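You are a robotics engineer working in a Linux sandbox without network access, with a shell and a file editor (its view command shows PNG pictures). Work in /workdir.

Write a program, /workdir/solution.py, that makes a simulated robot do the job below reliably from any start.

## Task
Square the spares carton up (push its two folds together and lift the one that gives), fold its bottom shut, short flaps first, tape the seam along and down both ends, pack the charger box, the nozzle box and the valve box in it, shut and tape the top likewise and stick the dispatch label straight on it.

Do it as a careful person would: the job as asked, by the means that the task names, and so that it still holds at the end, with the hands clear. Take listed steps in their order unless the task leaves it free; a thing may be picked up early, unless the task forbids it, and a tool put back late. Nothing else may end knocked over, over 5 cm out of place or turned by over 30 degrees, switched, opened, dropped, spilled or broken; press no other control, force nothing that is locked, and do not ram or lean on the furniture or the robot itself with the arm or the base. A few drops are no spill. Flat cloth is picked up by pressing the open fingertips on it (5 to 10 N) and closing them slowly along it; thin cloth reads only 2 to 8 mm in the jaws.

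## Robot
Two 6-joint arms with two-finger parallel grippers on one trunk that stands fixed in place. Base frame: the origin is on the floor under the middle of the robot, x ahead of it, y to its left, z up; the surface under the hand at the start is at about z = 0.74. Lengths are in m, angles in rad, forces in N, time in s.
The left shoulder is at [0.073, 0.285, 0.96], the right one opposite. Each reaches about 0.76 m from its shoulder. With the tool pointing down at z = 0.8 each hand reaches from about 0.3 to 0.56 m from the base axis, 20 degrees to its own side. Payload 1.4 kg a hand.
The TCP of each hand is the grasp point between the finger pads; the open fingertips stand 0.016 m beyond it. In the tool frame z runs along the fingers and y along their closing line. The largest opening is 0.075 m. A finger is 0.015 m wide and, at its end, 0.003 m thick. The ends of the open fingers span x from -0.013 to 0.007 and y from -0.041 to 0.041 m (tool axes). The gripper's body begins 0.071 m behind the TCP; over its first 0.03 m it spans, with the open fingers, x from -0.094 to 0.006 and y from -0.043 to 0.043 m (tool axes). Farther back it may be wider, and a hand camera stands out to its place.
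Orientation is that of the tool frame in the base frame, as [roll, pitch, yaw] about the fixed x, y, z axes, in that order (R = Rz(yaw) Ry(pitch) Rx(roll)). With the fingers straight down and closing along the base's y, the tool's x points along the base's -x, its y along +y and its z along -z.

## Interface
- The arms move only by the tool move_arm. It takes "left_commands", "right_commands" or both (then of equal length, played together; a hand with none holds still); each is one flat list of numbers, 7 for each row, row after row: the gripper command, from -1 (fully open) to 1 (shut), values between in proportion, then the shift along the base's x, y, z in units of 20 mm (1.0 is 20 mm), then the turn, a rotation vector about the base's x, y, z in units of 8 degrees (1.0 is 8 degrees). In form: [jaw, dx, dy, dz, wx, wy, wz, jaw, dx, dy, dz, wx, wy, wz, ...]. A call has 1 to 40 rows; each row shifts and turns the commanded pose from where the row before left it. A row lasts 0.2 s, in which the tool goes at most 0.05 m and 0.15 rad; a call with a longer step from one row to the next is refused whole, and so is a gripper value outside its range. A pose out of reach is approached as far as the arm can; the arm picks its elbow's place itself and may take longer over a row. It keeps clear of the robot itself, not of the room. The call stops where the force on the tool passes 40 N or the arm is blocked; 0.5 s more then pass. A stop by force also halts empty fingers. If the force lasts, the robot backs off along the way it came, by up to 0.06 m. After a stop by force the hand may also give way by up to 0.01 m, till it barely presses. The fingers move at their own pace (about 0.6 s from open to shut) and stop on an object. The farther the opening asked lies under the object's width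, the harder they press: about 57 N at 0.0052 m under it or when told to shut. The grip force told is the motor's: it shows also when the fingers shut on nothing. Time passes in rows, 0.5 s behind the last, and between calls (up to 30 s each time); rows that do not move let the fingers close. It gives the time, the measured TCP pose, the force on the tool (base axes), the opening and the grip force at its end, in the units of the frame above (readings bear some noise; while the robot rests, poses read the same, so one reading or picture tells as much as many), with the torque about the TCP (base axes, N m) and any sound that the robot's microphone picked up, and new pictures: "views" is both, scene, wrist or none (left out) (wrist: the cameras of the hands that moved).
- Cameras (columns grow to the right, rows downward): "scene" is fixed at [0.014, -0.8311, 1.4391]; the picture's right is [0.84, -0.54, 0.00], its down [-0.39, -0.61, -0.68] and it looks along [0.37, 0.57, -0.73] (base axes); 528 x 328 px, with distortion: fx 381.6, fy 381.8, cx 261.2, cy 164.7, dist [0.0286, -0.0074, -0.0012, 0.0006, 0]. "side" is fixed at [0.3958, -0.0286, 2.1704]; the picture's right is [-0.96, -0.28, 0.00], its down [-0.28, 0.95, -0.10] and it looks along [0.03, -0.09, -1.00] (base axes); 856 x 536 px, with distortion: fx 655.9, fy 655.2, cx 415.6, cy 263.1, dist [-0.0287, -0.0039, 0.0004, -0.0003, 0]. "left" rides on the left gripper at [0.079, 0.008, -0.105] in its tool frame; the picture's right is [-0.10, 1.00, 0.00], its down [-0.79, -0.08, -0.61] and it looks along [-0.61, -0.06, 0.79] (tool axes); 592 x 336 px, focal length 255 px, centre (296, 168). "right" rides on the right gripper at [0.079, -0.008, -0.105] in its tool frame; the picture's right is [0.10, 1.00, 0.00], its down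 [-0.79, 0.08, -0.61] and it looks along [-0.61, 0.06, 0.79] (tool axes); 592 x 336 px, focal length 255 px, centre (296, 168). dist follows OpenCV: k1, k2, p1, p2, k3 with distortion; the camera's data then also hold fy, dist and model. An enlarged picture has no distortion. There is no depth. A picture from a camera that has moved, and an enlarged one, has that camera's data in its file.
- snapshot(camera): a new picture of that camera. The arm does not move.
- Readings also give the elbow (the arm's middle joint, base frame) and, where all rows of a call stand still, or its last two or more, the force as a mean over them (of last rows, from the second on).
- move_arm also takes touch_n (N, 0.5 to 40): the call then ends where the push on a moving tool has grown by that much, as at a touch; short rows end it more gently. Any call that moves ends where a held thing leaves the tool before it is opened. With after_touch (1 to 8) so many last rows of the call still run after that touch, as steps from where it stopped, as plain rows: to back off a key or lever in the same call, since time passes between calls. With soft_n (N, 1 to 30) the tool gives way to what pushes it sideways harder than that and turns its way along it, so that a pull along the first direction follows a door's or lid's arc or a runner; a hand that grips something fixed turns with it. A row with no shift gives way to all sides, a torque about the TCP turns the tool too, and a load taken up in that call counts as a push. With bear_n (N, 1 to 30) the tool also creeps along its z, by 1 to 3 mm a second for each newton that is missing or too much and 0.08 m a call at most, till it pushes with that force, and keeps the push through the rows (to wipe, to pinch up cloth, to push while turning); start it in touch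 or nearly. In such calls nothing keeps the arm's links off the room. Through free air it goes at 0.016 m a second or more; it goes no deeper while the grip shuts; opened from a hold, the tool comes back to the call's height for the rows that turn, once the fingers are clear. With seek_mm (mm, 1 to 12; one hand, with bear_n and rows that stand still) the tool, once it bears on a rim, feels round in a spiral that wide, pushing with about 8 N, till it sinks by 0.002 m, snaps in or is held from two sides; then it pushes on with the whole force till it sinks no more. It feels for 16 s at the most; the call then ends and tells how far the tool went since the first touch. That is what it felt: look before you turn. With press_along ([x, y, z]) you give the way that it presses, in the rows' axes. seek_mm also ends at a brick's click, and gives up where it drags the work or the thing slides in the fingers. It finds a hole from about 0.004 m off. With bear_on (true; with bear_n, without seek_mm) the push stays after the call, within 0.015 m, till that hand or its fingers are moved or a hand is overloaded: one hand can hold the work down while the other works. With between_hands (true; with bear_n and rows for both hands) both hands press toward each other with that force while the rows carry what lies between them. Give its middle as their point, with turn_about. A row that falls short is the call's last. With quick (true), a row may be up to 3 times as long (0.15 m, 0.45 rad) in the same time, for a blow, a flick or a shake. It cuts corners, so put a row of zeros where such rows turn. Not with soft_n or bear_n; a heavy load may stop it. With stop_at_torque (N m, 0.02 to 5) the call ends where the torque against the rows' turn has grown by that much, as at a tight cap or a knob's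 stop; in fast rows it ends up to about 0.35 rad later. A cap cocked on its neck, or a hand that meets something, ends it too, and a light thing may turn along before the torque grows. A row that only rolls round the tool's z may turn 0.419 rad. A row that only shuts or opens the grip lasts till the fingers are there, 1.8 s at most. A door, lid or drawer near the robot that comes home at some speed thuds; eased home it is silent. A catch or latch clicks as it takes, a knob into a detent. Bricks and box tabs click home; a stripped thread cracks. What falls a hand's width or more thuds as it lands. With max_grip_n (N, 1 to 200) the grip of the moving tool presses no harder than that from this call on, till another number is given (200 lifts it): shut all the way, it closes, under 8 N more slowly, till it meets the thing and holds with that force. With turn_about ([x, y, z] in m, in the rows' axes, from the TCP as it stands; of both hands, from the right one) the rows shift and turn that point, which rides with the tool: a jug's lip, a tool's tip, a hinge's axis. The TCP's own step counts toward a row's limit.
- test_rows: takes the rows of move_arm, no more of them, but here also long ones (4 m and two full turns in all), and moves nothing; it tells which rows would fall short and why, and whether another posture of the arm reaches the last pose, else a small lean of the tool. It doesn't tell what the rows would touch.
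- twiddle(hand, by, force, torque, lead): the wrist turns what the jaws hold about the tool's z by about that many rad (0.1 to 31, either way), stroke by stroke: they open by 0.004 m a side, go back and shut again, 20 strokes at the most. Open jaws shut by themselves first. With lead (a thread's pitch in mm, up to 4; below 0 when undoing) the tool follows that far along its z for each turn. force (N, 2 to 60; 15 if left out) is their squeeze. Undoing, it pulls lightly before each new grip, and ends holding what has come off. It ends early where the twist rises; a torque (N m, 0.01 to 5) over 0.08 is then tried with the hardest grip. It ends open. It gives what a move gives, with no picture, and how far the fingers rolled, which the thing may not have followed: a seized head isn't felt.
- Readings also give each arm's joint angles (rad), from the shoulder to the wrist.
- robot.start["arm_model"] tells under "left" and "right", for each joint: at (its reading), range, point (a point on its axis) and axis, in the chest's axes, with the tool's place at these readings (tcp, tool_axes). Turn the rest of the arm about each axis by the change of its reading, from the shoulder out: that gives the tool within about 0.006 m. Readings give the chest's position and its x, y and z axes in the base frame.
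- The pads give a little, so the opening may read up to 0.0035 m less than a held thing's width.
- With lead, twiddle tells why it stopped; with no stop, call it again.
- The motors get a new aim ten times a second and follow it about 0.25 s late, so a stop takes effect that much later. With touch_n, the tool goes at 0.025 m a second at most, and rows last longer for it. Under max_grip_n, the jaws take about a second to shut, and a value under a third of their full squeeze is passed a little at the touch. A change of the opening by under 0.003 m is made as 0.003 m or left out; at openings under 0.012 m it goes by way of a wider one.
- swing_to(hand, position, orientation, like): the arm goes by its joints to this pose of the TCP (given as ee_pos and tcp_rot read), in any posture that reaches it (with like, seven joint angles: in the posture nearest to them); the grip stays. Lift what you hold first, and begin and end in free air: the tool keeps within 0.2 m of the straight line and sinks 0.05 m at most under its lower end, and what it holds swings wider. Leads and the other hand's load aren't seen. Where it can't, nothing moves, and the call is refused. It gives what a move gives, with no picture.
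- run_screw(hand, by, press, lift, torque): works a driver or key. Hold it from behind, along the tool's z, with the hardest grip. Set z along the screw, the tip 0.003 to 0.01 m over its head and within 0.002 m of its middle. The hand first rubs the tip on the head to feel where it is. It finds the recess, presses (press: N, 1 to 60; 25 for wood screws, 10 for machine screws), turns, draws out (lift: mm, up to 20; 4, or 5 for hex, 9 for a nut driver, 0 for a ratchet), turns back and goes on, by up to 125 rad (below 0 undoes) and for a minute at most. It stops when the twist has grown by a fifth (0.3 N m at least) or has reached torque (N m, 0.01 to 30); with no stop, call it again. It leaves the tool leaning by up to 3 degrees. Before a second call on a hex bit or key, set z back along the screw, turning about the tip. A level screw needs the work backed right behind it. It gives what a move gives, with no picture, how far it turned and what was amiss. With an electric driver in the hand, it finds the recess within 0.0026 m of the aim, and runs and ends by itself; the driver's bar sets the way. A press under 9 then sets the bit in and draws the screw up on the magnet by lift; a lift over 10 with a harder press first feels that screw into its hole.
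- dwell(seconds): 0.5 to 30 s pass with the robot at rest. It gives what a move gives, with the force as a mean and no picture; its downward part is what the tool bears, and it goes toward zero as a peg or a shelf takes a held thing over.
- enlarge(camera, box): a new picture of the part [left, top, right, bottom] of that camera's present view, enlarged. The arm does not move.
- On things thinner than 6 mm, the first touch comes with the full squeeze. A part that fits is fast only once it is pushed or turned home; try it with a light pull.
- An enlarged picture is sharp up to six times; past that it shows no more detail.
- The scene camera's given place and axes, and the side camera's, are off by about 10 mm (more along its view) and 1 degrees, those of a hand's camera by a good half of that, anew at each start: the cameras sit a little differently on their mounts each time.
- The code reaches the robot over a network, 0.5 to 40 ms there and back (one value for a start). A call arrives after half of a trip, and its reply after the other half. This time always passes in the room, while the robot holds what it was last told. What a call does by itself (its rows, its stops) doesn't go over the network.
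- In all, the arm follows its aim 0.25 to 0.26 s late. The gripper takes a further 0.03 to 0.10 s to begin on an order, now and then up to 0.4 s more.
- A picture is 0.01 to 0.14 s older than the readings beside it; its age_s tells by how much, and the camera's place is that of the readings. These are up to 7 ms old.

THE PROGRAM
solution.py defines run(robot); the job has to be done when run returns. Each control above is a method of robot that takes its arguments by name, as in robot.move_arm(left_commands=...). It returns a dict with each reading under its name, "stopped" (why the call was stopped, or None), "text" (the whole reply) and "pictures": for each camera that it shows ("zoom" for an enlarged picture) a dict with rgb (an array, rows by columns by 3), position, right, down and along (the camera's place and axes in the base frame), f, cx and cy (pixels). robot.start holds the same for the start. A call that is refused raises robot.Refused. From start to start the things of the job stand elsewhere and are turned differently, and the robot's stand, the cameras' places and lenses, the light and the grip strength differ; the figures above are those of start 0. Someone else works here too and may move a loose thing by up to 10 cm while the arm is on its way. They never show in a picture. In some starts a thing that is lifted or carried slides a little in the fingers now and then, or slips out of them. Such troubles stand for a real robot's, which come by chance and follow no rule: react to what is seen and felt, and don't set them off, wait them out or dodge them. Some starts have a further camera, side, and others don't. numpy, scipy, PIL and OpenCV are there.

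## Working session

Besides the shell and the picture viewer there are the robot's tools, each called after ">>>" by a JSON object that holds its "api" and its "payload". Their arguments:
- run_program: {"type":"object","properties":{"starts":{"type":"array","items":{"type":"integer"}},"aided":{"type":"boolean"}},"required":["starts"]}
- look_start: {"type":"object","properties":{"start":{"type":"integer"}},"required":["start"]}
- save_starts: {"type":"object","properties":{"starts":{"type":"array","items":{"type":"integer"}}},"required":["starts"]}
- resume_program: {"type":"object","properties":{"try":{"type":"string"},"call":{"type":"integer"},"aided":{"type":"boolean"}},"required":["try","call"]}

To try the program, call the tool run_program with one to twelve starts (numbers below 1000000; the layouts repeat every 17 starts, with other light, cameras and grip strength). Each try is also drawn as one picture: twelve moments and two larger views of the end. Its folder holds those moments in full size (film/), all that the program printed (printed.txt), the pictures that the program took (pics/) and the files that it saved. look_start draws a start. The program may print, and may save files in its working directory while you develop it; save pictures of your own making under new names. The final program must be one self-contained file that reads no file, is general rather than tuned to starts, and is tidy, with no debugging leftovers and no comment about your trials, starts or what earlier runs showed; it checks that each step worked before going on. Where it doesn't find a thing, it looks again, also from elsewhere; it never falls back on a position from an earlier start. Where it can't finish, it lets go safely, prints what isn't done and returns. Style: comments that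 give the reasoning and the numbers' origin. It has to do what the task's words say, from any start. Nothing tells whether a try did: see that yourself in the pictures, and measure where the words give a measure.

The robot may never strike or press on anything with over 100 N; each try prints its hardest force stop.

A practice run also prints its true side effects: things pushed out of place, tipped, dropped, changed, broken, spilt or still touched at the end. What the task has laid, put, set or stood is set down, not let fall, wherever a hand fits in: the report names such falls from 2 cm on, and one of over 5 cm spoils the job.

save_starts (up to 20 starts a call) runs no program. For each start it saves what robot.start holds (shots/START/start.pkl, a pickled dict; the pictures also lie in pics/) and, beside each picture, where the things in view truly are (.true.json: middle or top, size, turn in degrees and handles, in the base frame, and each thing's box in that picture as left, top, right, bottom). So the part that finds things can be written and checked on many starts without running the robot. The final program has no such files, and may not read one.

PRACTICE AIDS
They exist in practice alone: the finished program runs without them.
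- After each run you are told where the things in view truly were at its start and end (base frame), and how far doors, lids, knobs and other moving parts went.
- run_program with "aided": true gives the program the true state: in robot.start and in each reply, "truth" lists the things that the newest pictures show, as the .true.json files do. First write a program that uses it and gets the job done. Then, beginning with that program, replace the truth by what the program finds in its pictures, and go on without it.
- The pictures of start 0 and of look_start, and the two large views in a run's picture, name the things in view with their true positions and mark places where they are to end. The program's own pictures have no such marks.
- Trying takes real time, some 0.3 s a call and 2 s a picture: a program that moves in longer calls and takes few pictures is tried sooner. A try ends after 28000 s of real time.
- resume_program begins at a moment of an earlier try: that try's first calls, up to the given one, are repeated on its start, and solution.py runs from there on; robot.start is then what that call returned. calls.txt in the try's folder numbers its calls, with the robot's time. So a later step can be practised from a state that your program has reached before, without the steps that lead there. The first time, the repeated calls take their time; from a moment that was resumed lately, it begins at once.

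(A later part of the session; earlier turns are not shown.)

>>> {"api": "run_program", "payload": {"starts": [0,7,5,11,12,14], "aided": true}}

```text
start 0: the program ran to its end; ended at 1521 s after 1098 calls; force stops 0; side effects: none; picture: runs/091_start0/film.png
truly, at the start (base frame, m): spares carton middle [0.322, -0.272, 0.742], turned -80.0 degrees; charger box middle [0.295, -0.054, 0.76], turned 86.0 degrees; spares carton inside top [0.278, -0.28, 0.828], turned -80.0 degrees; nozzle box middle [0.295, 0.219, 0.756], turned 100.0 degrees; valve box middle [0.3, 0.092, 0.758], turned -172.0 degrees; dispatch label middle [0.508, 0.052, 0.815], turned -117.0 degrees; spares carton left wall middle [0.316, -0.238, 0.749], turned to 2.0 degrees (shut 90.0, open 0.0); spares carton left bottom flap middle [0.227, -0.253, 0.749], turned to 0.0 degrees (shut 90.0, open 0.0); spares carton front bottom flap middle [0.23, -0.289, 0.742], turned to 0.0 degrees (shut 90.0, open 0.0); spares carton left top flap middle [0.405, -0.222, 0.749], turned to 0.0 degrees (shut 90.0, open 0.0); spares carton front top flap middle [0.415, -0.256, 0.742], turned to 0.0 degrees (shut 90.0, open 0.0); spares carton back wall middle [0.351, -0.44, 0.752], turned to 178.0 degrees (shut 90.0, open 0.0); spares carton back bottom flap middle [0.259, -0.456, 0.752], turned to 0.0 degrees (shut 90.0, open 0.0); spares carton back top flap middle [0.444, -0.424, 0.752], turned to 0.0 degrees (shut 90.0, open 0.0); spares carton right wall middle [0.357, -0.475, 0.745], turned to 2.0 degrees (shut 90.0, open 0.0); spares carton right bottom flap middle [0.269, -0.49, 0.745], turned to -0.0 degrees (shut 90.0, open 0.0)
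truly, at the end (base frame, m): spares carton middle [0.456, -0.178, 0.792], turned -64.0 degrees; dispatch label middle [0.417, -0.201, 0.845], turned -155.0 degrees; spares carton back top flap middle [0.338, -0.236, 0.843], turned to 90.2 degrees (shut 90.0, open 0.0); spares carton back wall middle [0.299, -0.254, 0.792], turned to 90.3 degrees (shut 90.0, open 0.0); spares carton right top flap middle [0.411, -0.287, 0.839], turned to 90.0 degrees (shut 90.0, open 0.0); spares carton left top flap middle [0.343, -0.145, 0.838], turned to 91.7 degrees (shut 90.0, open 0.0); spares carton front top flap middle [0.417, -0.197, 0.843], turned to 90.2 degrees (shut 90.0, open 0.0); spares carton right wall middle [0.43, -0.326, 0.792], turned to 89.7 degrees (shut 90.0, open 0.0); spares carton left wall middle [0.325, -0.106, 0.792], turned to 89.7 degrees (shut 90.0, open 0.0)
truly, parts that move: spares carton left wall turns from 90 (shut) to 0 (open) degrees: 2 at the start, 2 to 135 on the way, 89.7 at the end; spares carton left bottom flap turns from 90 (shut) to 0 (open) degrees: 0 at the start, 0 to 150.8 on the way, 89.7 at the end; spares carton front bottom flap turns from 90 (shut) to 0 (open) degrees: 0 at the start, -5 to 90.3 on the way, 90 at the end; spares carton left top flap turns from 90 (shut) to 0 (open) degrees: 0 at the start, -0.2 to 157.1 on the way, 91.7 at the end; spares carton front top flap turns from 90 (shut) to 0 (open) degrees: 0 at the start, -9.8 to 90.3 on the way, 90.2 at the end; spares carton back wall turns from 90 (shut) to 0 (open) degrees: 178 at the start, 45 to 178 on the way, 90.3 at the end; spares carton back bottom flap turns from 90 (shut) to 0 (open) degrees: 0 at the start, -14.2 to 90.3 on the way, 90 at the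 end; spares carton back top flap turns from 90 (shut) to 0 (open) degrees: 0 at the start, -4.8 to 90.3 on the way, 90.2 at the end

start 7: the program ran to its end; ended at 1835 s after 1275 calls; force stops 1, the hardest at 40 N; side effects: none; picture: runs/091_start7/film.png
truly, at the start (base frame, m): spares carton middle [0.356, -0.132, 0.742], turned -76.0 degrees; charger box middle [0.205, 0.171, 0.76], turned -97.0 degrees; spares carton inside top [0.312, -0.143, 0.828], turned -76.0 degrees; nozzle box middle [0.425, 0.226, 0.756], turned -19.0 degrees; valve box middle [0.565, 0.156, 0.758], turned 74.0 degrees; dispatch label middle [0.364, 0.084, 0.815], turned -92.0 degrees; spares carton left bottom flap middle [0.26, -0.12, 0.749], turned to 0.0 degrees (shut 90.0, open 0.0); spares carton left wall middle [0.347, -0.098, 0.749], turned to 2.0 degrees (shut 90.0, open 0.0); spares carton front bottom flap middle [0.265, -0.155, 0.742], turned to 0.0 degrees (shut 90.0, open 0.0); spares carton left top flap middle [0.434, -0.076, 0.749], turned to 0.0 degrees (shut 90.0, open 0.0); spares carton front top flap middle [0.447, -0.109, 0.742], turned to 0.0 degrees (shut 90.0, open 0.0); label feeder middle [0.39, 0.084, 0.777], turned -92.0 degrees; spares carton back bottom flap middle [0.307, -0.32, 0.752], turned to 0.0 degrees (shut 90.0, open 0.0); spares carton back wall middle [0.398, -0.296, 0.752], turned to 178.0 degrees (shut 90.0, open 0.0); spares carton back top flap middle [0.488, -0.273, 0.752], turned to 0.0 degrees (shut 90.0, open 0.0); carton leaflet middle [0.656, -0.246, 0.873], turned -91.0 degrees
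truly, at the end (base frame, m): spares carton middle [0.475, -0.162, 0.792], turned -66.0 degrees; dispatch label middle [0.436, -0.183, 0.846], turned -156.0 degrees; spares carton back top flap middle [0.357, -0.218, 0.843], turned to 90.2 degrees (shut 90.0, open 0.0); spares carton back wall middle [0.318, -0.236, 0.792], turned to 90.6 degrees (shut 90.0, open 0.0); spares carton right top flap middle [0.429, -0.271, 0.839], turned to 90.0 degrees (shut 90.0, open 0.0); spares carton left top flap middle [0.364, -0.127, 0.838], turned to 91.8 degrees (shut 90.0, open 0.0); spares carton front top flap middle [0.436, -0.18, 0.843], turned to 90.3 degrees (shut 90.0, open 0.0); spares carton right wall middle [0.447, -0.31, 0.792], turned to 89.4 degrees (shut 90.0, open 0.0); spares carton left wall middle [0.346, -0.088, 0.792], turned to 89.4 degrees (shut 90.0, open 0.0); label feeder middle [0.39, 0.084, 0.777], turned -92.0 degrees; red tape gun middle [0.349, -0.628, 0.769], turned 22.0 degrees
truly, parts that move: spares carton left bottom flap turns from 90 (shut) to 0 (open) degrees: 0 at the start, 0 to 153.1 on the way, 89.7 at the end; spares carton left wall turns from 90 (shut) to 0 (open) degrees: 2 at the start, 2 to 135 on the way, 89.4 at the end; spares carton front bottom flap turns from 90 (shut) to 0 (open) degrees: 0 at the start, -4.9 to 90.3 on the way, 90 at the end; spares carton left top flap turns from 90 (shut) to 0 (open) degrees: 0 at the start, -1.1 to 155.9 on the way, 91.8 at the end; spares carton front top flap turns from 90 (shut) to 0 (open) degrees: 0 at the start, -2.9 to 90.4 on the way, 90.3 at the end; spares carton back bottom flap turns from 90 (shut) to 0 (open) degrees: 0 at the start, -28.4 to 90.3 on the way, 90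 at the end; spares carton back wall turns from 90 (shut) to 0 (open) degrees: 178 at the start, 45 to 178 on the way, 90.6 at the end; spares carton back top flap turns from 90 (shut) to 0 (open) degrees: 0 at the start, -5.8 to 90.3 on the way, 90.2 at the end
pack_box: the charger box was missed
pack_box: a move was stopped: stopped in row 3 (left hand): the force on the tool passed its limit at 40 N (the readings are from after the stop); the commanded pose is now the measured one
pack_box: the charger box was missed

start 5: the program ran to its end; ended at 1549 s after 1122 calls; force stops 0; side effects: none; picture: runs/091_start5/film.png
truly, at the start (base frame, m): charger box middle [0.341, 0.161, 0.76], turned -58.0 degrees; spares carton inside top [0.395, -0.144, 0.828], turned -74.0 degrees; nozzle box middle [0.45, 0.173, 0.756], turned -93.0 degrees; valve box middle [0.425, 0.288, 0.758], turned 66.0 degrees; dispatch label middle [0.545, 0.111, 0.815], turned -108.0 degrees; spares carton left bottom flap middle [0.342, -0.123, 0.749], turned to 0.0 degrees (shut 90.0, open 0.0); spares carton front bottom flap middle [0.347, -0.158, 0.742], turned to 0.0 degrees (shut 90.0, open 0.0); spares carton left wall middle [0.428, -0.099, 0.749], turned to 2.0 degrees (shut 90.0, open 0.0); spares carton back bottom flap middle [0.393, -0.321, 0.752], turned to 0.0 degrees (shut 90.0, open 0.0); spares carton left top flap middle [0.515, -0.074, 0.749], turned to 0.0 degrees (shut 90.0, open 0.0); spares carton front top flap middle [0.528, -0.107, 0.742], turned to 0.0 degrees (shut 90.0, open 0.0); spares carton right bottom flap middle [0.407, -0.354, 0.745], turned to -0.0 degrees (shut 90.0, open 0.0); spares carton back wall middle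 [0.484, -0.296, 0.752], turned to 178.0 degrees (shut 90.0, open 0.0); spares carton right wall middle [0.493, -0.33, 0.745], turned to 2.0 degrees (shut 90.0, open 0.0)
truly, at the end (base frame, m): spares carton middle [0.462, -0.183, 0.792], turned -63.0 degrees; dispatch label middle [0.424, -0.203, 0.845], turned -153.0 degrees; spares carton back top flap middle [0.347, -0.244, 0.843], turned to 90.2 degrees (shut 90.0, open 0.0); spares carton back wall middle [0.309, -0.264, 0.792], turned to 90.7 degrees (shut 90.0, open 0.0); spares carton right top flap middle [0.421, -0.293, 0.839], turned to 90.0 degrees (shut 90.0, open 0.0); spares carton left top flap middle [0.35, -0.153, 0.833], turned to 97.6 degrees (shut 90.0, open 0.0); spares carton front top flap middle [0.424, -0.202, 0.843], turned to 90.3 degrees (shut 90.0, open 0.0); spares carton left wall middle [0.33, -0.115, 0.792], turned to 89.3 degrees (shut 90.0, open 0.0); spares carton right wall middle [0.441, -0.332, 0.792], turned to 89.3 degrees (shut 90.0, open 0.0)
truly, parts that move: spares carton left bottom flap turns from 90 (shut) to 0 (open) degrees: 0 at the start, 0 to 154.7 on the way, 89.7 at the end; spares carton front bottom flap turns from 90 (shut) to 0 (open) degrees: 0 at the start, -4.7 to 90.3 on the way, 90 at the end; spares carton left wall turns from 90 (shut) to 0 (open) degrees: 2 at the start, 2 to 135 on the way, 89.3 at the end; spares carton back bottom flap turns from 90 (shut) to 0 (open) degrees: 0 at the start, -30 to 90.3 on the way, 90 at the end; spares carton left top flap turns from 90 (shut) to 0 (open) degrees: 0 at the start, 0 to 166.4 on the way, 97.6 at the end; spares carton front top flap turns from 90 (shut) to 0 (open) degrees: 0 at the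 start, -13.8 to 90.3 on the way, 90.3 at the end; spares carton right bottom flap turns from 90 (shut) to 0 (open) degrees: -0 at the start, -0 to 154.4 on the way, 89.7 at the end; spares carton back wall turns from 90 (shut) to 0 (open) degrees: 178 at the start, 45 to 178 on the way, 90.7 at the end
pack_box: a move was stopped: stopped in row 5 (right hand): the held thing left the tool; the commanded pose is now the measured one

start 11: the program ran to its end; ended at 1528 s after 1153 calls; force stops 0; side effects: none; picture: runs/091_start11/film.png
truly, at the start (base frame, m): spares carton middle [0.371, -0.146, 0.742], turned -97.0 degrees; charger box middle [0.301, 0.107, 0.76], turned -82.0 degrees; spares carton inside top [0.327, -0.141, 0.828], turned -97.0 degrees; nozzle box middle [0.459, 0.054, 0.756], turned 70.0 degrees; valve box middle [0.378, 0.246, 0.758], turned 113.0 degrees; dispatch label middle [0.578, 0.09, 0.815], turned -119.0 degrees; spares carton left bottom flap middle [0.286, -0.101, 0.749], turned to 0.0 degrees (shut 90.0, open 0.0); spares carton front bottom flap middle [0.278, -0.135, 0.742], turned to 0.0 degrees (shut 90.0, open 0.0); spares carton left wall middle [0.375, -0.111, 0.749], turned to 2.0 degrees (shut 90.0, open 0.0); spares carton left top flap middle [0.465, -0.122, 0.749], turned to 0.0 degrees (shut 90.0, open 0.0); spares carton front top flap middle [0.464, -0.157, 0.742], turned to 0.0 degrees (shut 90.0, open 0.0); spares carton back bottom flap middle [0.258, -0.304, 0.752], turned to 0.0 degrees (shut 90.0, open 0.0); spares carton back wall middle [0.351, -0.315, 0.752], turned to 178.0 degrees (shut 90.0, open 0.0); spares carton right bottom flap middle [0.258, -0.339, 0.745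], turned to -0.0 degrees (shut 90.0, open 0.0); spares carton right wall middle [0.347, -0.35, 0.745], turned to 2.0 degrees (shut 90.0, open 0.0); spares carton back top flap middle [0.445, -0.326, 0.752], turned to 0.0 degrees (shut 90.0, open 0.0)
truly, at the end (base frame, m): spares carton middle [0.466, -0.181, 0.792], turned -63.0 degrees; dispatch label middle [0.431, -0.202, 0.845], turned -152.0 degrees; spares carton back top flap middle [0.351, -0.243, 0.843], turned to 90.1 degrees (shut 90.0, open 0.0); spares carton back wall middle [0.313, -0.262, 0.792], turned to 90.8 degrees (shut 90.0, open 0.0); spares carton left top flap middle [0.354, -0.152, 0.838], turned to 91.8 degrees (shut 90.0, open 0.0); spares carton right top flap middle [0.425, -0.292, 0.839], turned to 89.9 degrees (shut 90.0, open 0.0); spares carton front top flap middle [0.428, -0.201, 0.843], turned to 90.1 degrees (shut 90.0, open 0.0); spares carton left wall middle [0.333, -0.114, 0.792], turned to 89.2 degrees (shut 90.0, open 0.0); spares carton right wall middle [0.445, -0.33, 0.792], turned to 89.2 degrees (shut 90.0, open 0.0)
truly, parts that move: spares carton left bottom flap turns from 90 (shut) to 0 (open) degrees: 0 at the start, -0.1 to 165.6 on the way, 95.5 at the end; spares carton front bottom flap turns from 90 (shut) to 0 (open) degrees: 0 at the start, -4.8 to 90.5 on the way, 90 at the end; spares carton left wall turns from 90 (shut) to 0 (open) degrees: 2 at the start, 2 to 135 on the way, 89.2 at the end; spares carton left top flap turns from 90 (shut) to 0 (open) degrees: 0 at the start, -0.1 to 155.6 on the way, 91.8 at the end; spares carton front top flap turns from 90 (shut) to 0 (open) degrees: 0 at the start, -6.6 to 90.3 on the way, 90.1 at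 the end; spares carton back bottom flap turns from 90 (shut) to 0 (open) degrees: 0 at the start, -27.5 to 90.3 on the way, 90 at the end; spares carton back wall turns from 90 (shut) to 0 (open) degrees: 178 at the start, 45 to 178 on the way, 90.8 at the end; spares carton right bottom flap turns from 90 (shut) to 0 (open) degrees: -0 at the start, -0.2 to 153.4 on the way, 89.7 at the end
stand_up: an arm fell short

start 12: the program ran to its end; ended at 1257 s after 924 calls; force stops 0; side effects: none; picture: runs/091_start12/film.png
truly, at the start (base frame, m): spares carton middle [0.416, -0.243, 0.742], turned -1.0 degrees; charger box middle [0.33, 0.023, 0.76], turned -151.0 degrees; spares carton inside top [0.416, -0.288, 0.828], turned -1.0 degrees; nozzle box middle [0.572, 0.191, 0.756], turned 147.0 degrees; valve box middle [0.483, -0.001, 0.758], turned 110.0 degrees; dispatch label middle [0.589, -0.006, 0.815], turned -79.0 degrees; spares carton left wall middle [0.381, -0.243, 0.749], turned to 2.0 degrees (shut 90.0, open 0.0); spares carton left top flap middle [0.382, -0.153, 0.749], turned to 0.0 degrees (shut 90.0, open 0.0); spares carton left bottom flap middle [0.38, -0.333, 0.749], turned to 0.0 degrees (shut 90.0, open 0.0); spares carton front top flap middle [0.417, -0.149, 0.742], turned to 0.0 degrees (shut 90.0, open 0.0); spares carton front bottom flap middle [0.415, -0.337, 0.742], turned to 0.0 degrees (shut 90.0, open 0.0); spares carton back wall middle [0.586, -0.245, 0.752], turned to 178.0 degrees (shut 90.0, open 0.0); spares carton back top flap middle [0.587, -0.151, 0.752], turned to 0.0 degrees (shut 90.0, open 0.0); spares carton back bottom flap middle [0.585, -0.339, 0.752], turned to 0.0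 degrees (shut 90.0, open 0.0); spares carton right top flap middle [0.622, -0.155, 0.745], turned to -0.0 degrees (shut 90.0, open 0.0); spares carton right bottom flap middle [0.62, -0.335, 0.745], turned to -0.0 degrees (shut 90.0, open 0.0)
truly, at the end (base frame, m): spares carton middle [0.351, -0.223, 0.876], turned -70.0 degrees; charger box middle [0.33, 0.023, 0.76], turned -151.0 degrees; spares carton inside top [0.433, -0.193, 0.921], turned -70.0 degrees; nozzle box middle [0.572, 0.191, 0.756], turned 147.0 degrees; valve box middle [0.487, 0.001, 0.758], turned 113.0 degrees; dispatch label middle [0.589, -0.006, 0.815], turned -79.0 degrees; spares carton front bottom flap middle [0.392, -0.208, 0.927], turned to 90.2 degrees (shut 90.0, open 0.0); spares carton right bottom flap middle [0.462, -0.27, 0.923], turned to 90.4 degrees (shut 90.0, open 0.0); spares carton front top flap middle [0.352, -0.223, 0.783], turned to 0.8 degrees (shut 90.0, open 0.0); spares carton left bottom flap middle [0.406, -0.123, 0.922], turned to 91.2 degrees (shut 90.0, open 0.0); spares carton right wall middle [0.476, -0.311, 0.876], turned to 87.7 degrees (shut 90.0, open 0.0); spares carton back bottom flap middle [0.476, -0.184, 0.927], turned to 90.3 degrees (shut 90.0, open 0.0); spares carton left wall middle [0.392, -0.082, 0.876], turned to 87.7 degrees (shut 90.0, open 0.0); spares carton right top flap middle [0.476, -0.311, 0.787], turned to -0.1 degrees (shut 90.0, open 0.0); spares carton left top flap middle [0.392, -0.082, 0.787], turned to 0.0 degrees (shut 90.0, open 0.0); spares carton back wall middle [0.517, -0.169, 0.876], turned to 92.3 degrees (shut 90.0, open 0.0)
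truly, parts that move: spares carton left wall turns from 90 (shut) to 0 (open) degrees: 2 at the start, 2 to 135 on the way, 87.7 at the end; spares carton left top flap turns from 90 (shut) to 0 (open) degrees: 0 at the start, 0 to 0 on the way, 0 at the end; spares carton left bottom flap turns from 90 (shut) to 0 (open) degrees: 0 at the start, 0 to 156.8 on the way, 91.2 at the end; spares carton front top flap turns from 90 (shut) to 0 (open) degrees: 0 at the start, -7.7 to 2.5 on the way, 0.8 at the end; spares carton front bottom flap turns from 90 (shut) to 0 (open) degrees: 0 at the start, -4.8 to 90.3 on the way, 90.2 at the end; spares carton back wall turns from 90 (shut) to 0 (open) degrees: 178 at the start, 45 to 178 on the way, 92.3 at the end; spares carton back top flap turns from 90 (shut) to 0 (open) degrees: 0 at the start, 0 to 2.6 on the way, 2.1 at the end; spares carton back bottom flap turns from 90 (shut) to 0 (open) degrees: 0 at the start, -11.9 to 90.3 on the way, 90.3 at the end
stand_up: a move was stopped: stopped in row 11 (left hand): the held thing left the tool; the commanded pose is now the measured one
seal: an arm fell short
seal: an arm fell short
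seal: an arm fell short
seal: a move was stopped: stopped in row 7 (right hand): the held thing left the tool; the commanded pose is now the measured one

start 14: the program ran to its end; ended at 951 s after 680 calls; force stops 0; side effects: none; picture: runs/091_start14/film.png
truly, at the start (base frame, m): spares carton middle [0.398, -0.179, 0.742], turned -57.0 degrees; charger box middle [0.344, 0.135, 0.76], turned -53.0 degrees; spares carton inside top [0.361, -0.204, 0.828], turned -57.0 degrees; nozzle box middle [0.465, 0.128, 0.756], turned -168.0 degrees; valve box middle [0.6, 0.209, 0.758], turned 57.0 degrees; dispatch label middle [0.582, 0.055, 0.815], turned -94.0 degrees; spares carton left bottom flap middle [0.304, -0.2, 0.749], turned to 0.0 degrees (shut 90.0, open 0.0); spares carton left wall middle [0.379, -0.15, 0.749], turned to 2.0 degrees (shut 90.0, open 0.0); spares carton front bottom flap middle [0.32, -0.231, 0.742], turned to 0.0 degrees (shut 90.0, open 0.0); spares carton left top flap middle [0.454, -0.1, 0.749], turned to 0.0 degrees (shut 90.0, open 0.0); spares carton front top flap middle [0.477, -0.128, 0.742], turned to 0.0 degrees (shut 90.0, open 0.0); spares carton back bottom flap middle [0.414, -0.373, 0.752], turned to 0.0 degrees (shut 90.0, open 0.0); spares carton back wall middle [0.492, -0.321, 0.752], turned to 178.0 degrees (shut 90.0, open 0.0); spares carton back top flap middle [0.57, -0.269, 0.752], turned to 0.0 degrees (shut 90.0, open 0.0); label feeder middle [0.608, 0.053, 0.777], turned -94.0 degrees
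truly, at the end (base frame, m): spares carton middle [0.31, -0.22, 0.876], turned -70.0 degrees; charger box middle [0.344, 0.135, 0.76], turned -53.0 degrees; spares carton inside top [0.392, -0.19, 0.921], turned -70.0 degrees; nozzle box middle [0.465, 0.128, 0.756], turned -168.0 degrees; valve box middle [0.6, 0.209, 0.758], turned 57.0 degrees; dispatch label middle [0.582, 0.055, 0.815], turned -94.0 degrees; spares carton front bottom flap middle [0.343, -0.208, 0.953], turned to 53.4 degrees (shut 90.0, open 0.0); spares carton right bottom flap middle [0.421, -0.266, 0.923], turned to 90.4 degrees (shut 90.0, open 0.0); spares carton front top flap middle [0.311, -0.22, 0.783], turned to 1.4 degrees (shut 90.0, open 0.0); spares carton right wall middle [0.435, -0.307, 0.876], turned to 88.0 degrees (shut 90.0, open 0.0); spares carton left bottom flap middle [0.364, -0.119, 0.92], turned to 94.9 degrees (shut 90.0, open 0.0); spares carton back bottom flap middle [0.443, -0.177, 0.953], turned to 53.3 degrees (shut 90.0, open 0.0); spares carton left wall middle [0.35, -0.078, 0.876], turned to 88.0 degrees (shut 90.0, open 0.0); spares carton right top flap middle [0.435, -0.307, 0.787], turned to -0.3 degrees (shut 90.0, open 0.0); spares carton back wall middle [0.475, -0.165, 0.876], turned to 92.0 degrees (shut 90.0, open 0.0); spares carton left top flap middle [0.35, -0.078, 0.787], turned to -0.0 degrees (shut 90.0, open 0.0)
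truly, parts that move: spares carton left bottom flap turns from 90 (shut) to 0 (open) degrees: 0 at the start, -1.1 to 161.7 on the way, 94.9 at the end; spares carton left wall turns from 90 (shut) to 0 (open) degrees: 2 at the start, 2 to 135 on the way, 88 at the end; spares carton front bottom flap turns from 90 (shut) to 0 (open) degrees: 0 at the start, -5 to 90.3 on the way, 53.4 at the end; spares carton left top flap turns from 90 (shut) to 0 (open) degrees: 0 at the start, 0 to 0 on the way, -0 at the end; spares carton front top flap turns from 90 (shut) to 0 (open) degrees: 0 at the start, -1.4 to 4.5 on the way, 1.4 at the end; spares carton back bottom flap turns from 90 (shut) to 0 (open) degrees: 0 at the start, -27.6 to 90.3 on the way, 53.3 at the end; spares carton back wall turns from 90 (shut) to 0 (open) degrees: 178 at the start, 45 to 178 on the way, 92 at the end; spares carton back top flap turns from 90 (shut) to 0 (open) degrees: 0 at the start, 0 to 3.7 on the way, 1.4 at the end
seal: a move was stopped: stopped in row 4 (right hand): the held thing left the tool; the commanded pose is now the measured one
seal: the gun is not where it was
seal: the gun is not where it was
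seal: the gun is not where it was
seal: the gun is not where it was
```

```bash
cd /workdir; cat dev/V; cat dev/G; dev/V 091 2>&1 | cut -c1-170 | tail -90
```

```text
#!/usr/bin/env python
"""V RUN: one line of steps for each start, and the troubles"""
import sys,glob,re
for d in sorted(glob.glob(f'/workdir/runs/{sys.argv[1]}*')):
    o=''
    try: L=open(d+'/log.txt').read().split('\n')
    except OSError: continue
    for i,l in enumerate(L):
        m=re.match(r'\[(\d+) (\d+)s\] (.*)',l)
        if not m:
            if l: o+='\n  '+l[:150]
            continue
        n,t,x=m.groups()
        if x.startswith('DONE'): o+=' %s@%s'%(re.sub(r'[\d|]| box','',x[5:]).strip().replace('pack_box ','')[:9],n)
        elif x.startswith('trouble'): o+='\n  !%s %s\n  '%(n,re.sub(r"['\[\]]|work:\d+', ",'',x[9:])[:170])
        elif x.startswith(('END','GAVE','CRASH','RECOV','cpu')): o+=' %s@%s%s'%(x[:150],n,' '+t+'s' if x[0]=='c' else '')
        elif 'thud' in x or 'crack' in x: o+=' (thud %s)'%n
    print(d.split('/')[-1]+':'+o)
#!/usr/bin/env python
"""G RUN from to [width]: the log between two calls, compact"""
import sys,glob,re
d=glob.glob(f'/workdir/runs/{sys.argv[1]}*')[0]; a,b=int(sys.argv[2]),int(sys.argv[3]); W=int(sys.argv[4]) if len(sys.argv)>4 else 190
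for l in open(d+'/log.txt'):
    m=re.match(r'\[(\d+) (\d+)s\] (.*)',l)
    if m and a<=int(m[1])<=b and "heard: rip'" not in l:
        x=m[3]
        for p,q in((r'wall\(([-0-9.]+),([-0-9.]+),([-0-9.]+)\)',r'\1,\2,\3'),('miss|felt',''),(' (left|right) end ',' '),(r'\[ +','['),(r'  +',' '),(r'\. ',' '),(r'\.\]',']'),(r' t -,-,-,-| b -,-,-,-',''),(r'(\| *)+$',''),(r'\| \|','|'),(' tilt 90','')): x=re.sub(p,q,x)
        print(m[1],x[:W])
091_start0: survey@81 square@124 stand_up@145 shut@412 seal@552 lay_down@574 stand_up@595 charger@630 nozzle@681 valve@716 shut@895 seal@1016 take_labe@1038 stick_lab@106
091_start11: survey@69 square@102 stand_up@123 shut@436 seal@560 lay_down@582
  !596 an arm fell short stand_up:1677, grip:462, play:414, fell_short:425
   RECOVERED@637 charger@672 nozzle@737 valve@772 shut@956 seal@1095 take_labe@1116 stick_lab@1138 tidy_gun@1151 END [] gun -2,7,2(0.54 152)@1153 cpu 160@1153 1528s
091_start12: survey@68 square@138
  !151 a move was stopped: stopped in row 11 (left hand): the held thing left the tool; the commanded pose is now the measured one attempt:2741, stand_up:1675, move:457, 
   RECOVERED@186 shut@446
  !540 an arm fell short roll:2112, move:457, play:414, fell_short:425
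   RECOVERED@603
  !678 an arm fell short roll:2112, move:457, play:414, fell_short:425
   RECOVERED@741
  !818 an arm fell short roll:2112, move:457, play:414, fell_short:425
   RECOVERED@881
  !915 a move was stopped: stopped in row 7 (right hand): the held thing left the tool; the commanded pose is now the measured one tape:2157, take_gun:2088, move:457, pla
   GAVE UP@924 cpu 148@924 1257s
091_start14: survey@69 square@112 stand_up@133 shut@397 (thud 463)
  !463 a move was stopped: stopped in row 4 (right hand): the held thing left the tool; the commanded pose is now the measured one tape:2163, roll:2112, move:457, play:41
   RECOVERED@498
  !517 the gun is not where it was ready_gun:2073, shift_gun:2044, grip_gun:2020, glance:1307
   RECOVERED@550
  !569 the gun is not where it was ready_gun:2073, shift_gun:2044, grip_gun:2020, glance:1307
   RECOVERED@602
  !621 the gun is not where it was ready_gun:2073, shift_gun:2044, grip_gun:2020, glance:1307
   RECOVERED@654
  !673 the gun is not where it was ready_gun:2073, shift_gun:2044, grip_gun:2020, glance:1307
   GAVE UP@680 cpu 114@680 951s
091_start5: survey@68 square@101 stand_up@122 shut@388 seal@513 lay_down@536 stand_up@557 charger@592
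  !640 a move was stopped: stopped in row 5 (right hand): the held thing left the tool; the commanded pose is now the measured one pack_box:2428, take_box:2378, move:457,
   RECOVERED@666 nozzle@701 valve@744 shut@927 seal@1045 take_labe@1066 stick_lab@1088 tidy_gun@1116 tidy_gun@1121 END [] gun 11,7,2(0.49 143)@1122 cpu 153@1122 1549s
091_start7: survey@68 square@167 stand_up@188 shut@448 seal@563 lay_down@585 stand_up@606
  !622 the charger box was missed attempt:2741, pack_box:2422, take_box:2374
   RECOVERED@648
  !662 a move was stopped: stopped in row 3 (left hand): the force on the tool passed its limit at 40 N (the readings are from after the stop); the commanded pack_box:242
   RECOVERED@689
  !705 the charger box was missed attempt:2741, pack_box:2422, take_box:2374
   RECOVERED@731 charger@796 nozzle@861 valve@896 shut@1075 seal@1194 take_labe@1215 stick_lab@1237 tidy_gun@1268 tidy_gun@1274 END [] gun 18,5,1(0.45 133)@1275 cpu 260@1
```

```bash
cd /workdir && cat src/h_tape.py
```

```text
# ---------------------------------------------------------------------------------------------
# Taping
# ---------------------------------------------------------------------------------------------

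GUN_MIDDLE, GUN_WEIGHT = vec(0.015, 0, 0), 5.4
# For taping the gun is held near its middle, with the camera toward the nose; only so can the wrist take it over both ends.
TAPING = new_grasp(vec(-0.049, 0.0175, 0.002), np.eye(3))
# For sliding it over the table, the hand is the other way round, and may lean to reach farther.
SHIFTING = [(abs(aside) / 30 + abs(slant - 25) / 60 - 4 * (along + 0.08), new_grasp(vec(along, 0.0175, 0.002), turn(X, aside) @ frame(vec(sin(slant), 0, cos(slant)), -X)))
            for along in (-0.08, -0.11, -0.135) for slant in (15, 25, 35) for aside in (0, -10, -20)]
# The roller's way from the right end over the top to the left end. Each station gives its middle's place (to the left of the
# top's middle, and above it), the gun's lean (0: nose down, 90: nose back along the seam), and the push (to the left, down).
# Tape sticks where the roller presses with 3 N. At 35 degrees back from a face, the blade cuts it.
END = LENGTH / 2 + BOARD + ROLLER_RADIUS
BEFORE = (-END - 0.03, -0.05, -12, 0, 0)
UP_THE_END = [(-END, -0.05, -12, 1, 0), (-END, -0.05, -12, 6.5, 0), (-END, -0.03, -9, 6.5, 0), (-END, -0.018, -5, 6, 0), (-END, -0.009, -2, 6, 0),
              (-END, -0.009, -2, 0.5, 0), (-END, 0.02, 2, 0, 0), (-0.114, 0.02, 5, 0, 0), (-0.114, 0.012, 5, 0, 1),
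              *[(s, 0.012, 8, 0, 7.5) for s in (-0.114, -0.09, -0.06, -0.03)]]
DOWN_THE_END = [*[(s, 0.012, lean, 0, 7.5) for s, lean in ((-0.01, 18), (0.01, 28), (0.03, 38), (0.05, 47), (0.07, 55), (0.09, 62), (0.104, 66), (0.114, 68))],
                (0.114, 0.012, 68, 0, 0.5), (END + 0.006, 0.016, 70, 0, 0), (END + 0.006, -0.008, 70, 0, 0), (END, -0.008, 70, -1, 0), (END, -0.008, 70, -6.5, 0),
                (END, -0.03, 67, -6.5, 0), (END, -0.057, 64, -6.5, 0)]
CUTTING = [(END, -0.057, lean, -4, 0) for lean in (55, 47, 41, 35)]


class Taper(Folder):
    """Works the tape gun with the right hand."""

    def carry_gun(self, grasp):
        arm, (origin, axes) = self.arms["right"], held(grasp)
        self.grasp = grasp
        arm.cargo = np.c_[origin + GUN_SPHERES[:, :3] @ axes.T, GUN_SPHERES[:, 3]]
        arm.weight, arm.weight_at, arm.point = GUN_WEIGHT, origin + axes @ GUN_MIDDLE, origin + axes @ ROLLER

    def station(self, along, height, lean, ahead, down):
        carton = self.carton
        axes = turn(carton.w, -lean) @ np.column_stack([-Z, -carton.u, carton.w])
        return holding(self.grasp, carton.top - carton.u * along + Z * height - axes @ ROLLER, axes, 0, -carton.u * ahead - Z * down)

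    def gun_ease(self, grasp, values):
        way = holding(grasp, *lying_gun(values), 0.06)
        return self.comfort("right", [way.back(0.07), way], "gun")

    def keep_home(self):
        """The gun belongs where it lay before the robot touched it; if someone else has moved it since, that place moves along."""
        now = self.things["gun"]
        self.gun_home, self.gun_left = moved(self.gun_home or now, apart(self.gun_left or now, now)), now

    def grip_gun(self, grasp):
        def way(distance):
            return holding(grasp, *lying_gun(self.things["gun"]), 0.06).back(distance)

        self.travel("right", way(0.07))
        self.glance("gun", "right")
        self.keep_home()
        self.gun_left = None
        self.rig.move(speed=0.06, right=way(0.03))
        self.rig.trim("right")
        self.rig.move(speed=0.05, right=way(0))
        if not 0.017 < self.rig.grip("right", 0) < 0.027:
            raise Trouble("the gun's handle was missed")

    def leave_gun(self, values):
        arm = self.arms["right"]
        arm.let_go()
        self.things["gun"], self.taken = values, None
        self.rig.move(right=arm.here())
        self.rig.grip("right", 0.06)
        self.rig.move(right=arm.here().back(0.07))
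        self.refresh("gun")
        self.keep_home()

    def shift_gun(self, goal):
        """Slide the gun over the table to another place."""
        (grasp,), ease = self.choose(lambda grasp: min(self.gun_ease(grasp, values) for values in (self.things["gun"], goal)), SHIFTING)
        self.note("shifting", grasp["at"][0], grasp["tool"][:, 2], ease, truth=False)
        self.require(ease, "shift the gun")
        self.grip_gun(grasp)
        first = self.things["gun"]
        self.rig.move(speed=0.06, swivel=20, right=[holding(grasp, *lying_gun(moved(first, share * apart(first, goal)))) for share in (0.33, 0.67, 1)])
        self.leave_gun(goal)

    def gun_place(self, sideways):
        """The nearest place, by one of these steps to the left, from which the gun can be taken for taping; and how well."""
        def score(goal):
            sweep = [b.corners() for f in (0.5, 1) for b in obstacle("gun", moved(first, f * apart(first, goal)))]
            return min(self.gun_ease(TAPING, goal), self.room(np.vstack(sweep), "gun") / 0.03, (self.on_table(vec(goal["x"], goal["y"])) - 0.1) / 0.05)

        first = self.things["gun"]
        (goal,), ease = self.choose(score, [(2 * np.hypot(dx, dy) + abs(twist) / 150, moved(first, (dx, dy, twist)))
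                                            for dx in (0, -0.04, -0.08, -0.12) for dy in sideways for twist in range(-20, 61, 10)])
        self.note("shift gun", np.array([goal[k] - first[k] for k in NEAR_SPREAD]), ease, truth=False)
        return goal

    def clear_gun(self):
        """The gun goes to 0.66 m on the right: clear of the flat carton and a hand, and still well on the table."""
        step = -0.66 - self.things["gun"]["y"]
        if step < -0.03:
            self.shift_gun(self.gun_place([step]))
        return step < -0.03

    def ready_gun(self):
        """Where the wrist cannot roll or reach as far as the taping grip needs, the gun is first shifted on the table."""
        self.park("left")
        self.refresh("gun")
        if self.gun_ease(TAPING, self.things["gun"]) < 0.3:
            self.shift_gun(self.gun_place((-0.04, 0, 0.04)))

    def tidy_gun(self):
        """Slide the gun back to where it belongs."""
        self.refresh("gun")
        self.keep_home()
        off = apart(self.things["gun"], self.gun_home)
        self.gun_tidy = norm(off[:2]) < 0.02 and abs(off[2]) < 10
        if not self.gun_tidy:
            self.shift_gun(self.gun_home)

    def take_gun(self):
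        self.grip_gun(TAPING)
        self.taken = "gun", "right", self.things.pop("gun"), None
        self.carry_gun(TAPING)
        self.rig.move(speed=0.06, right=self.arms["right"].here().shifted(Z * 0.07))

    def see_gun(self):
        self.carry_gun(self.see_held("right", self.grasp, gun_parts))

    def return_gun(self):
        origin, axes = lying_gun(self.taken[2])
        self.travel("right", holding(self.grasp, origin + Z * 0.07, axes))
        self.see_gun()
        self.rig.move(speed=0.06, right=holding(self.grasp, origin + Z * 0.012, axes))
        self.rig.trim("right")
        self.rig.move(speed=0.03, right=holding(self.grasp, origin - Z * 0.003, axes))
        self.leave_gun(self.taken[2])

    def roll(self, stations):
        """Take the roller through stations, while the left hand bears down on the carton and takes half of the sideways push.
        Where the roller presses, it shows how far the face lies from where it was thought; the later stations allow for that.
        Friction and the tape's pull hold the roller back, so its aim is moved on by as much as it stays behind."""
        (left, right), lead = self.arms.values(), np.zeros(3)
        for station in stations:
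            way = self.station(*station)
            free = np.array([d for d, force in zip((self.carton.u, Z), station[3:]) if not force])
            lead = lead @ free.T @ free
            for _ in range(4):
                self.rig.move(speed=0.04, swivel=20, right=Way(way.p + self.felt_off + lead, way.R, 0, right.bearable(way.push)),
                              left=left.here(push=left.bearable(vec(*-way.push[:2] / 2, -10))))
                miss = right.miss() + lead
                face = unit(way.push) * (miss @ unit(way.push)) if norm(way.push) > 5 else np.zeros(3)
                self.felt_off = np.clip(self.felt_off + face, -0.015, 0.015)
                if max(norm(free @ miss), norm(face)) < 0.004:
                    break
                lead = np.clip(lead - 0.7 * miss @ free.T @ free, -0.025, 0.025)
            self.note(" .", np.array(station), *[np.round(vec(-self.carton.u @ m, self.carton.w @ m, m[2]) * 1e3) for m in (miss, self.felt_off)], _, truth=False)
            if norm(miss) > 0.025 or norm(left.miss()) > 0.03 or not right.holds():
                raise Trouble("the roller is off its way")

    def feel_top(self):
        """The height of the top for the laden hand, by a touch with the roller beside the seam."""
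        right, way = self.arms["right"], self.station(-0.095, 0.012, 0, 0, 0).shifted(-0.06 * self.carton.w)
        self.travel("right", way.shifted(Z * 0.04))
        self.see_gun()
        way = self.station(-0.095, 0.012, 0, 0, 0).shifted(-0.06 * self.carton.w)
        self.rig.move(speed=0.05, right=[way, Way(way.p, way.R, 0, -5 * Z)], wait=0.2)
        self.felt_off = Z * np.clip(right.miss()[2], -0.015, 0.015)
        self.note("top", self.felt_off, truth=False)
        self.rig.move(right=[way, way.shifted(Z * 0.04)])

    def anchor(self, ways):
        """The left hand's shut fingertips on the far flap, out of the way of the gun as the right hand takes these waypoints."""
        carton = self.carton

        def way(along, R):
            return tip_at(carton.top + carton.u * along + carton.w * 0.062 + Z * 0.004, R, 0, -7 * Z)

        options = [(cost + abs(along + 0.05), along, R) for cost, R in hand_options(carton.yaw - 38, 55, -30, (10, 8, 15)) for along in (-0.07, -0.04)]
        best, ease = self.choose(lambda *o: self.comfort("left", [way(*o)] * len(ways), "carton", touched=carton.blocks(), beside=ways), options)
        self.note("anchor", best[0], wrap(bearing(best[1][:, 2]) - carton.yaw), ease, truth=False)
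        return way(*best)

    def tape(self):
        """Tape the seam in one stroke: up the right end, along the top and down the left end."""
        left, right = self.arms.values()
        self.straighten()
        self.ready_gun()
        try:
            self.carry_gun(TAPING)      # for planning only
            self.hold_shut(self.station(*UP_THE_END[-1]))
        finally:
            right.let_go()
        self.take_gun()
        self.feel_top()
        self.travel("right", self.station(*BEFORE))
        self.see_gun()
        self.rig.move(right=self.station(*BEFORE))
        self.rig.trim("right")
        self.roll(UP_THE_END)
        self.note("up")
        anchor = self.anchor([self.station(*s) for s in DOWN_THE_END + CUTTING])
        self.rig.move(left=[left.here(), left.here().shifted(Z * 0.03), anchor.shifted(Z * 0.03), anchor.shifted(0), anchor])
        self.note("anchored")
        self.felt_off *= Z
        self.roll(DOWN_THE_END)
        self.rig.heard = ""
        for station in CUTTING:
            if "snap" not in self.rig.heard:
                self.roll([station])
        self.rig.move(speed=0.06, right=[right.here(), right.here().shifted(-0.025 * self.carton.u)])
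        self.rig.move(left=[left.here(), left.here().shifted(Z * 0.05)])
        self.note("taped")
        self.park("left")
        self.return_gun()

    def tape_seen(self, views):
        """How much redder than the card beside it the seam looks at best: at points along the top, and down each end.
        It is NaN where no view shows it."""
        carton = self.carton
        spots = [(carton.top + carton.u * s, Z) for s in np.arange(-0.11, 0.111, 0.01)] \
            + [(carton.top + side * carton.u * (LENGTH / 2 + BOARD) - Z * depth, side * carton.u) for side in (-1, 1) for depth in (0.015, 0.025, 0.035)]
        points, normals = map(np.array, zip(*spots))
        best = np.full(len(points), np.nan)
        for view in views:
            view.screens = self.blocks("carton")
            redness = cv2.GaussianBlur(np.log((view.rgb[..., 0] + 10.0) / (view.rgb[..., 2] + 10.0)), (0, 0), 1)
            for side in (-1, 1):
                pairs = points[:, None] + vec(0.008, 0.05)[:, None] * side * carton.w
                seen = view.sees(pairs).all(1) & ((unit(view.pose()[0] - points) * normals).sum(1) > 0.25)
                best = np.fmax(best, np.where(seen, sample(redness, view.project(pairs)) @ vec(1, -1), np.nan))
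        return best

    def is_taped(self):
        """Whether the long flaps are down, and tape shows all along the seam and 35 mm down both ends."""
        views = []
        for count in (1, 3):
            for hand, arm in self.arms.items():
                outward = self.carton.u * arm.side
                views += self.zooms(self.carton.centre, 0.25) + self.look(hand, self.carton.centre + outward * 0.1, 0.3, count, (25, 40, 55), outward)
            self.refit("carton", views)
            redder = self.tape_seen(views)
            self.note("tape", " ".join("%.0f" % (10 * v) for v in redder), truth=False)
            if (redder > 0.18).all():       # tape gives 0.3 to 0.7, bare card under 0.1
                break
        return not (redder <= 0.18).any() and min(self.carton.values[name] for name in LONGS) > 80

    def seal(self):
        """Tape the seam; if that leaves a gap, the next strip will go over this one."""
        self.tape()
        if not self.is_taped():
            raise Trouble("the tape has gaps")
        self.taped += 1
```

```bash
cd /workdir && dev/G 091_start12 446 545 200 | cut -c1-210
```

```text
446 see_carton carton 90 90 near 52 far 53 x 0.431 y -0.195 yaw -70 shear 88 (0.68 236) | sh 88 b 91,90,52,52 t 0,-,1.9,1.4 0.350,-0.224,0.876 yaw -70
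446 DONE shut 0 
452 refresh gun x 0.540 y -0.667 yaw 19 (0.56 115) | gun 6,0,1(0.56 115)
452 shift gun [-0.12 0.04 10 ] 1.0 
452 shifting -0.11 [0.423 0.157 0.893] 1.0 
455 glance gun x 0.535 y -0.662 yaw 20 (0.53 101) | gun 2,4,2(0.53 101)
468 refresh gun x 0.437 y -0.633 yaw 29 (0.63 126) | gun 3,3,2(0.63 126)
468 plan hold 8/39 8/35 0.576 
472 glance carton 89 90 near 52 far 53 x 0.429 y -0.196 yaw -70 shear 88 (0.63 186) | sh 88 b 91,90,52,52 t 0,-,1.9,- 0.350,-0.224,0.876 yaw -70
475   | sh 88 b 91,90,53,55 t 0,-,1.9,- 0.350,-0.224,0.876 yaw -70 | l [-3 4 -4] [0 0 -1]
477   | sh 88 b 91,90,63,62 t 0,-,1.9,- 0.350,-0.224,0.876 yaw -70 | l [-3 4 -5] [0 0 -3]
479   | sh 88 b 91,90,71,71 t 0,-,1.6,1.8 0.350,-0.223,0.876 yaw -70 | l [-2 4 -5] [0 0 -5]
481   | sh 88 b 91,90,79,79 t 0,-,1.6,1.8 0.350,-0.223,0.876 yaw -70 | l [-2 5 -3] [0 -1 -6]
483   | sh 88 b 91,90,89,89 t 0,-,1.6,1.8 0.350,-0.223,0.876 yaw -70 | l [-3 5 -4] [0 -1 -9]
486 glance carton 89 90 near 89 far 90 x 0.431 y -0.195 yaw -69 shear 85 (0.52 156) | sh 88 b 91,90,89,89 t 0,-,1.6,1.8 0.350,-0.223,0.876 yaw -70
490 glance gun x 0.434 y -0.635 yaw 28 (0.54 111) | gun 0,1,1(0.54 111)
499 held slid [2 -1 -1] turned [-1 0 -1] (0.53 145) | vs truth [-0 2 -3]
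500 top [-0 -0 -0] | l [-3 5 -5] [0 0 -9] r [2 -1 0] [0 0 -6]
506 held slid [2 -0 -2] turned [-1 -0 -2] (0.52 145) | vs truth [-1 3 -2]
510   [-0.136 -0.05 -12 1 0 ] [-4 7 3] [0 0 -0] 1 | l [-3 5 -6] [0 0 -10] r [8 -1 7] [-2 0 -1]
511   [-0.136 -0.05 -12 6.5 0 ] [1 6 3] [1 0 -0] 0 | l [-3 5 -6] [1 -3 -10] r [5 4 7] [-4 5 -1]
512   [-0.136 -0.03 -9 6.5 0 ] [4 0 -1] [5 0 -0] 0 | l [-4 7 -5] [1 -3 -10] r [-1 4 2] [-2 6 0]
513   [-0.136 -0.018 -5 6 0 ] [1 1 -3] [6 0 -0] 0 | l [-4 7 -5] [1 -3 -10] r [0 1 1] [-2 6 0]
515   [-0.136 -0.009 -2 6 0 ] [-0 -1 -1] [6 -0 -0] 1 | l [-4 7 -5] [1 -3 -10] r [-1 0 0] [-2 6 1]
516   [-0.136 -0.009 -2 0.5 0 ] [-5 0 1] [6 -0 -0] 0 | l [-4 7 -6] [0 -1 -10] r [2 -4 2] [0 1 0]
519   [-0.136 0.02 2 0 0 ] [-2 9 1] [6 -0 -0] 2 | l [-3 6 -5] [0 0 -10]
521   [-0.114 0.02 5 0 0 ] [1 4 -2] [6 -0 -0] 1 | l [-3 6 -5] [0 0 -10]
522   [-0.114 0.012 5 0 1 ] [-3 7 8] [6 -0 -0] 0 | l [-3 6 -5] [0 0 -10] r [8 -2 8] [-2 0 0]
523   [-0.114 0.012 8 0 7.5 ] [1 -2 -2] [6 -0 -2] 0 | l [-3 7 -6] [0 0 -10] r [-1 -2 -2] [0 0 -7]
525   [-0.09 0.012 8 0 7.5 ] [-2 -3 -0] [6 -0 -2] 1 | l [-3 7 -7] [0 0 -10] r [1 -11 0] [1 1 -8]
526   [-0.06 0.012 8 0 7.5 ] [-2 -1 -0] [6 -0 -2] 0 | l [-3 7 -7] [0 0 -10] r [3 -10 0] [-1 1 -7]
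527   [-0.03 0.012 8 0 7.5 ] [-2 -2 -0] [6 -0 -2] 0 | l [-3 7 -7] [0 0 -10] r [1 -10 0] [1 1 -8]
528 up | sh 88 b 91,90,90,90 t 0,-,1.9,1.5 0.350,-0.223,0.876 yaw -70 | l [-3 7 -7] [0 0 -10] r [1 -10 0] [1 1 -8]
528 anchor -0.07 -28.0 -1.76 | l [-3 7 -7] [0 0 -10] r [1 -10 0] [1 1 -8]
530 anchored | sh 88 b 91,90,90,90 t 0,-,-,1.1 0.349,-0.224,0.876 yaw -70 | l [0 6 -4] [0 -1 -8] r [1 -10 0] [1 1 -8]
531   [-0.01 0.012 18 0 7.5 ] [-3 1 1] [0 0 -1] 0 | l [-1 6 -6] [-1 -1 -11] r [2 -3 1] [0 0 -7]
532   [0.01 0.012 28 0 7.5 ] [-3 3 -0] [0 0 -2] 0 | l [-1 6 -6] [-1 -1 -11] r [4 -2 0] [-4 0 -4]
533   [0.03 0.012 38 0 7.5 ] [-3 -1 -1] [0 0 -2] 0 | l [-1 5 -6] [-1 -1 -11] r [0 -3 -1] [1 0 -8]
534   [0.05 0.012 47 0 7.5 ] [-2 -1 0] [0 0 -2] 0 | l [-1 5 -6] [-1 -1 -11] r [0 -2 0] [0 0 -8]
535   [0.07 0.012 55 0 7.5 ] [-2 -1 -0] [0 0 -2] 0 | l [-1 5 -6] [0 -1 -11] r [0 -3 0] [1 0 -8]
536   [0.09 0.012 62 0 7.5 ] [-1 1 0] [0 0 -2] 0 | l [-1 5 -6] [0 -1 -11] r [1 -1 0] [0 0 -8]
537  ['right(row 3: the arm would meet the other arm; short by 0.005 m and 0.017 rad)']
537   [0.104 0.012 66 0 7.5 ] [0 0 0] [0 0 -2] 0 | l [0 0 0] [0 0 -10] r [0 0 0] [0 0 -8]
538  ['right(row 1: the arm would meet the other arm; short by 0.007 m and 0.017 rad)']
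538   [0.114 0.012 68 0 7.5 ] [0 0 0] [0 0 -2] 0 | l [0 0 0] [0 0 -10] r [0 0 0] [0 0 -7]
539  ['right(row 1: the arm would meet the other arm; short by 0.007 m and 0.035 rad)']
539   [0.114 0.012 68 0 0.5 ] [0 0 0] [0 0 -2] 0 | l [0 0 0] [0 0 -10] r [0 0 0] [0 0 -6]
540  ['right(row 1: the arm would meet the other arm; short by 0.007 m and 0.017 rad)']
540 trouble: an arm fell short ['roll:2112', 'move:457', 'play:414', 'fell_short:425']
```

```bash
cd /workdir && dev/G 091_start14 397 520 230 | cut -c1-240
```

```text
397 see_carton carton 94 90 near 50 far 54 x 0.396 y -0.197 yaw -71 shear 89 (0.57 211) | sh 88 b 95,90,50,52 t -0,-,2.1,1.3 0.310,-0.222,0.876 yaw -70
397 DONE shut 0 
404 refresh gun x 0.504 y -0.624 yaw 2 (0.72 192) | gun 4,-3,1(0.72 192)
404 shift gun [-0.04 0.04 30 ] 0.993 
404 shifting -0.08 [0.423 0 0.906] 1.0 
408 glance gun x 0.502 y -0.625 yaw 2 (0.81 166) | gun 3,-3,1(0.81 166)
422 refresh gun x 0.474 y -0.591 yaw 32 (0.69 231) | gun 2,0,0(0.69 231)
422 plan hold 8/35 8/29 0.806 
426 glance carton 94 90 near 50 far 53 x 0.394 y -0.198 yaw -71 shear 89 (0.85 285) | sh 88 b 95,90,50,52 t -0,-0,-,- 0.310,-0.222,0.876 yaw -70
429   | sh 88 b 95,90,51,53 t -0,-,2.0,- 0.310,-0.222,0.876 yaw -70 | l [-1 2 -3] [0 -1 0]
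431   | sh 88 b 95,90,59,59 t -0,-,1.4,- 0.310,-0.222,0.876 yaw -70 | l [0 2 1] [0 -1 -4]
433   | sh 88 b 95,90,70,71 t -0,-,1.4,- 0.310,-0.221,0.876 yaw -70 | l [0 2 -4] [0 0 -5]
435   | sh 88 b 95,90,81,81 t -0,-,1.4,1.5 0.310,-0.221,0.876 yaw -70 | l [0 3 -4] [0 0 -6]
437   | sh 88 b 95,90,90,90 t -0,-,1.4,1.5 0.310,-0.221,0.876 yaw -70 | l [-1 3 -5] [0 0 -9]
440 glance carton 94 90 near 90 far 90 x 0.394 y -0.200 yaw -70 shear 88 (0.68 206) | sh 88 b 95,90,90,90 t -0,-,1.4,1.5 0.310,-0.221,0.876 yaw -70
444 glance gun x 0.476 y -0.592 yaw 32 (0.66 120) | gun 4,0,0(0.66 120)
453 held slid [4 1 -2] turned [-0 -2 -1] (0.50 134) | vs truth [3 -8 -10]
454 top [-0 -0 -0.007] | l [-1 3 -5] [0 0 -9] r [4 -4 -7] [-5 -2 -1]
460 held slid [6 1 -2] turned [-1 -0 -1] (0.58 143) | vs truth [-2 -5 -12]
463  ['heard: thud']
463 trouble: a move was stopped: stopped in row 4 (right hand): the held thing left the tool; the commanded pose is now the measured one ['tape:2163', 'roll:2112', 'move:457', 'play:411']
478 see_carton carton 94 94 near 54 far 56 x 0.394 y -0.197 yaw -70 shear 88 (0.74 347) | sh 88 b 95,90,53,53 t -0,-0,1.4,- 0.310,-0.220,0.876 yaw -70
484 refresh charger box x 0.344 y 0.135 yaw -53 (0.74 140) | cha 0,0,-0(0.74 140)
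484 refresh nozzle box x 0.469 y 0.122 yaw 11 (0.40 73) | noz 3,-5,-1(0.40 73)
484 refresh valve box x 0.605 y 0.201 yaw -33 (0.59 85) | val 4,-7,-0(0.59 85)
490 refresh gun NOT FOUND | gun -70,126,-99(0.00 0)
498 refresh gun NOT FOUND | gun -70,126,-99(0.00 0)
498 RECOVERED
505 refresh gun NOT FOUND | gun -70,126,-99(0.00 0)
513 refresh gun NOT FOUND | gun -70,126,-99(0.00 0)
513 shift gun [0 -0.04 10 ] 0.742 
513 shifting -0.08 [0.423 0 0.906] 1.0 
517 glance gun NOT FOUND | gun -70,126,-99(0.00 0)
517 trouble: the gun is not where it was ['ready_gun:2073', 'shift_gun:2044', 'grip_gun:2020', 'glance:1307']
```

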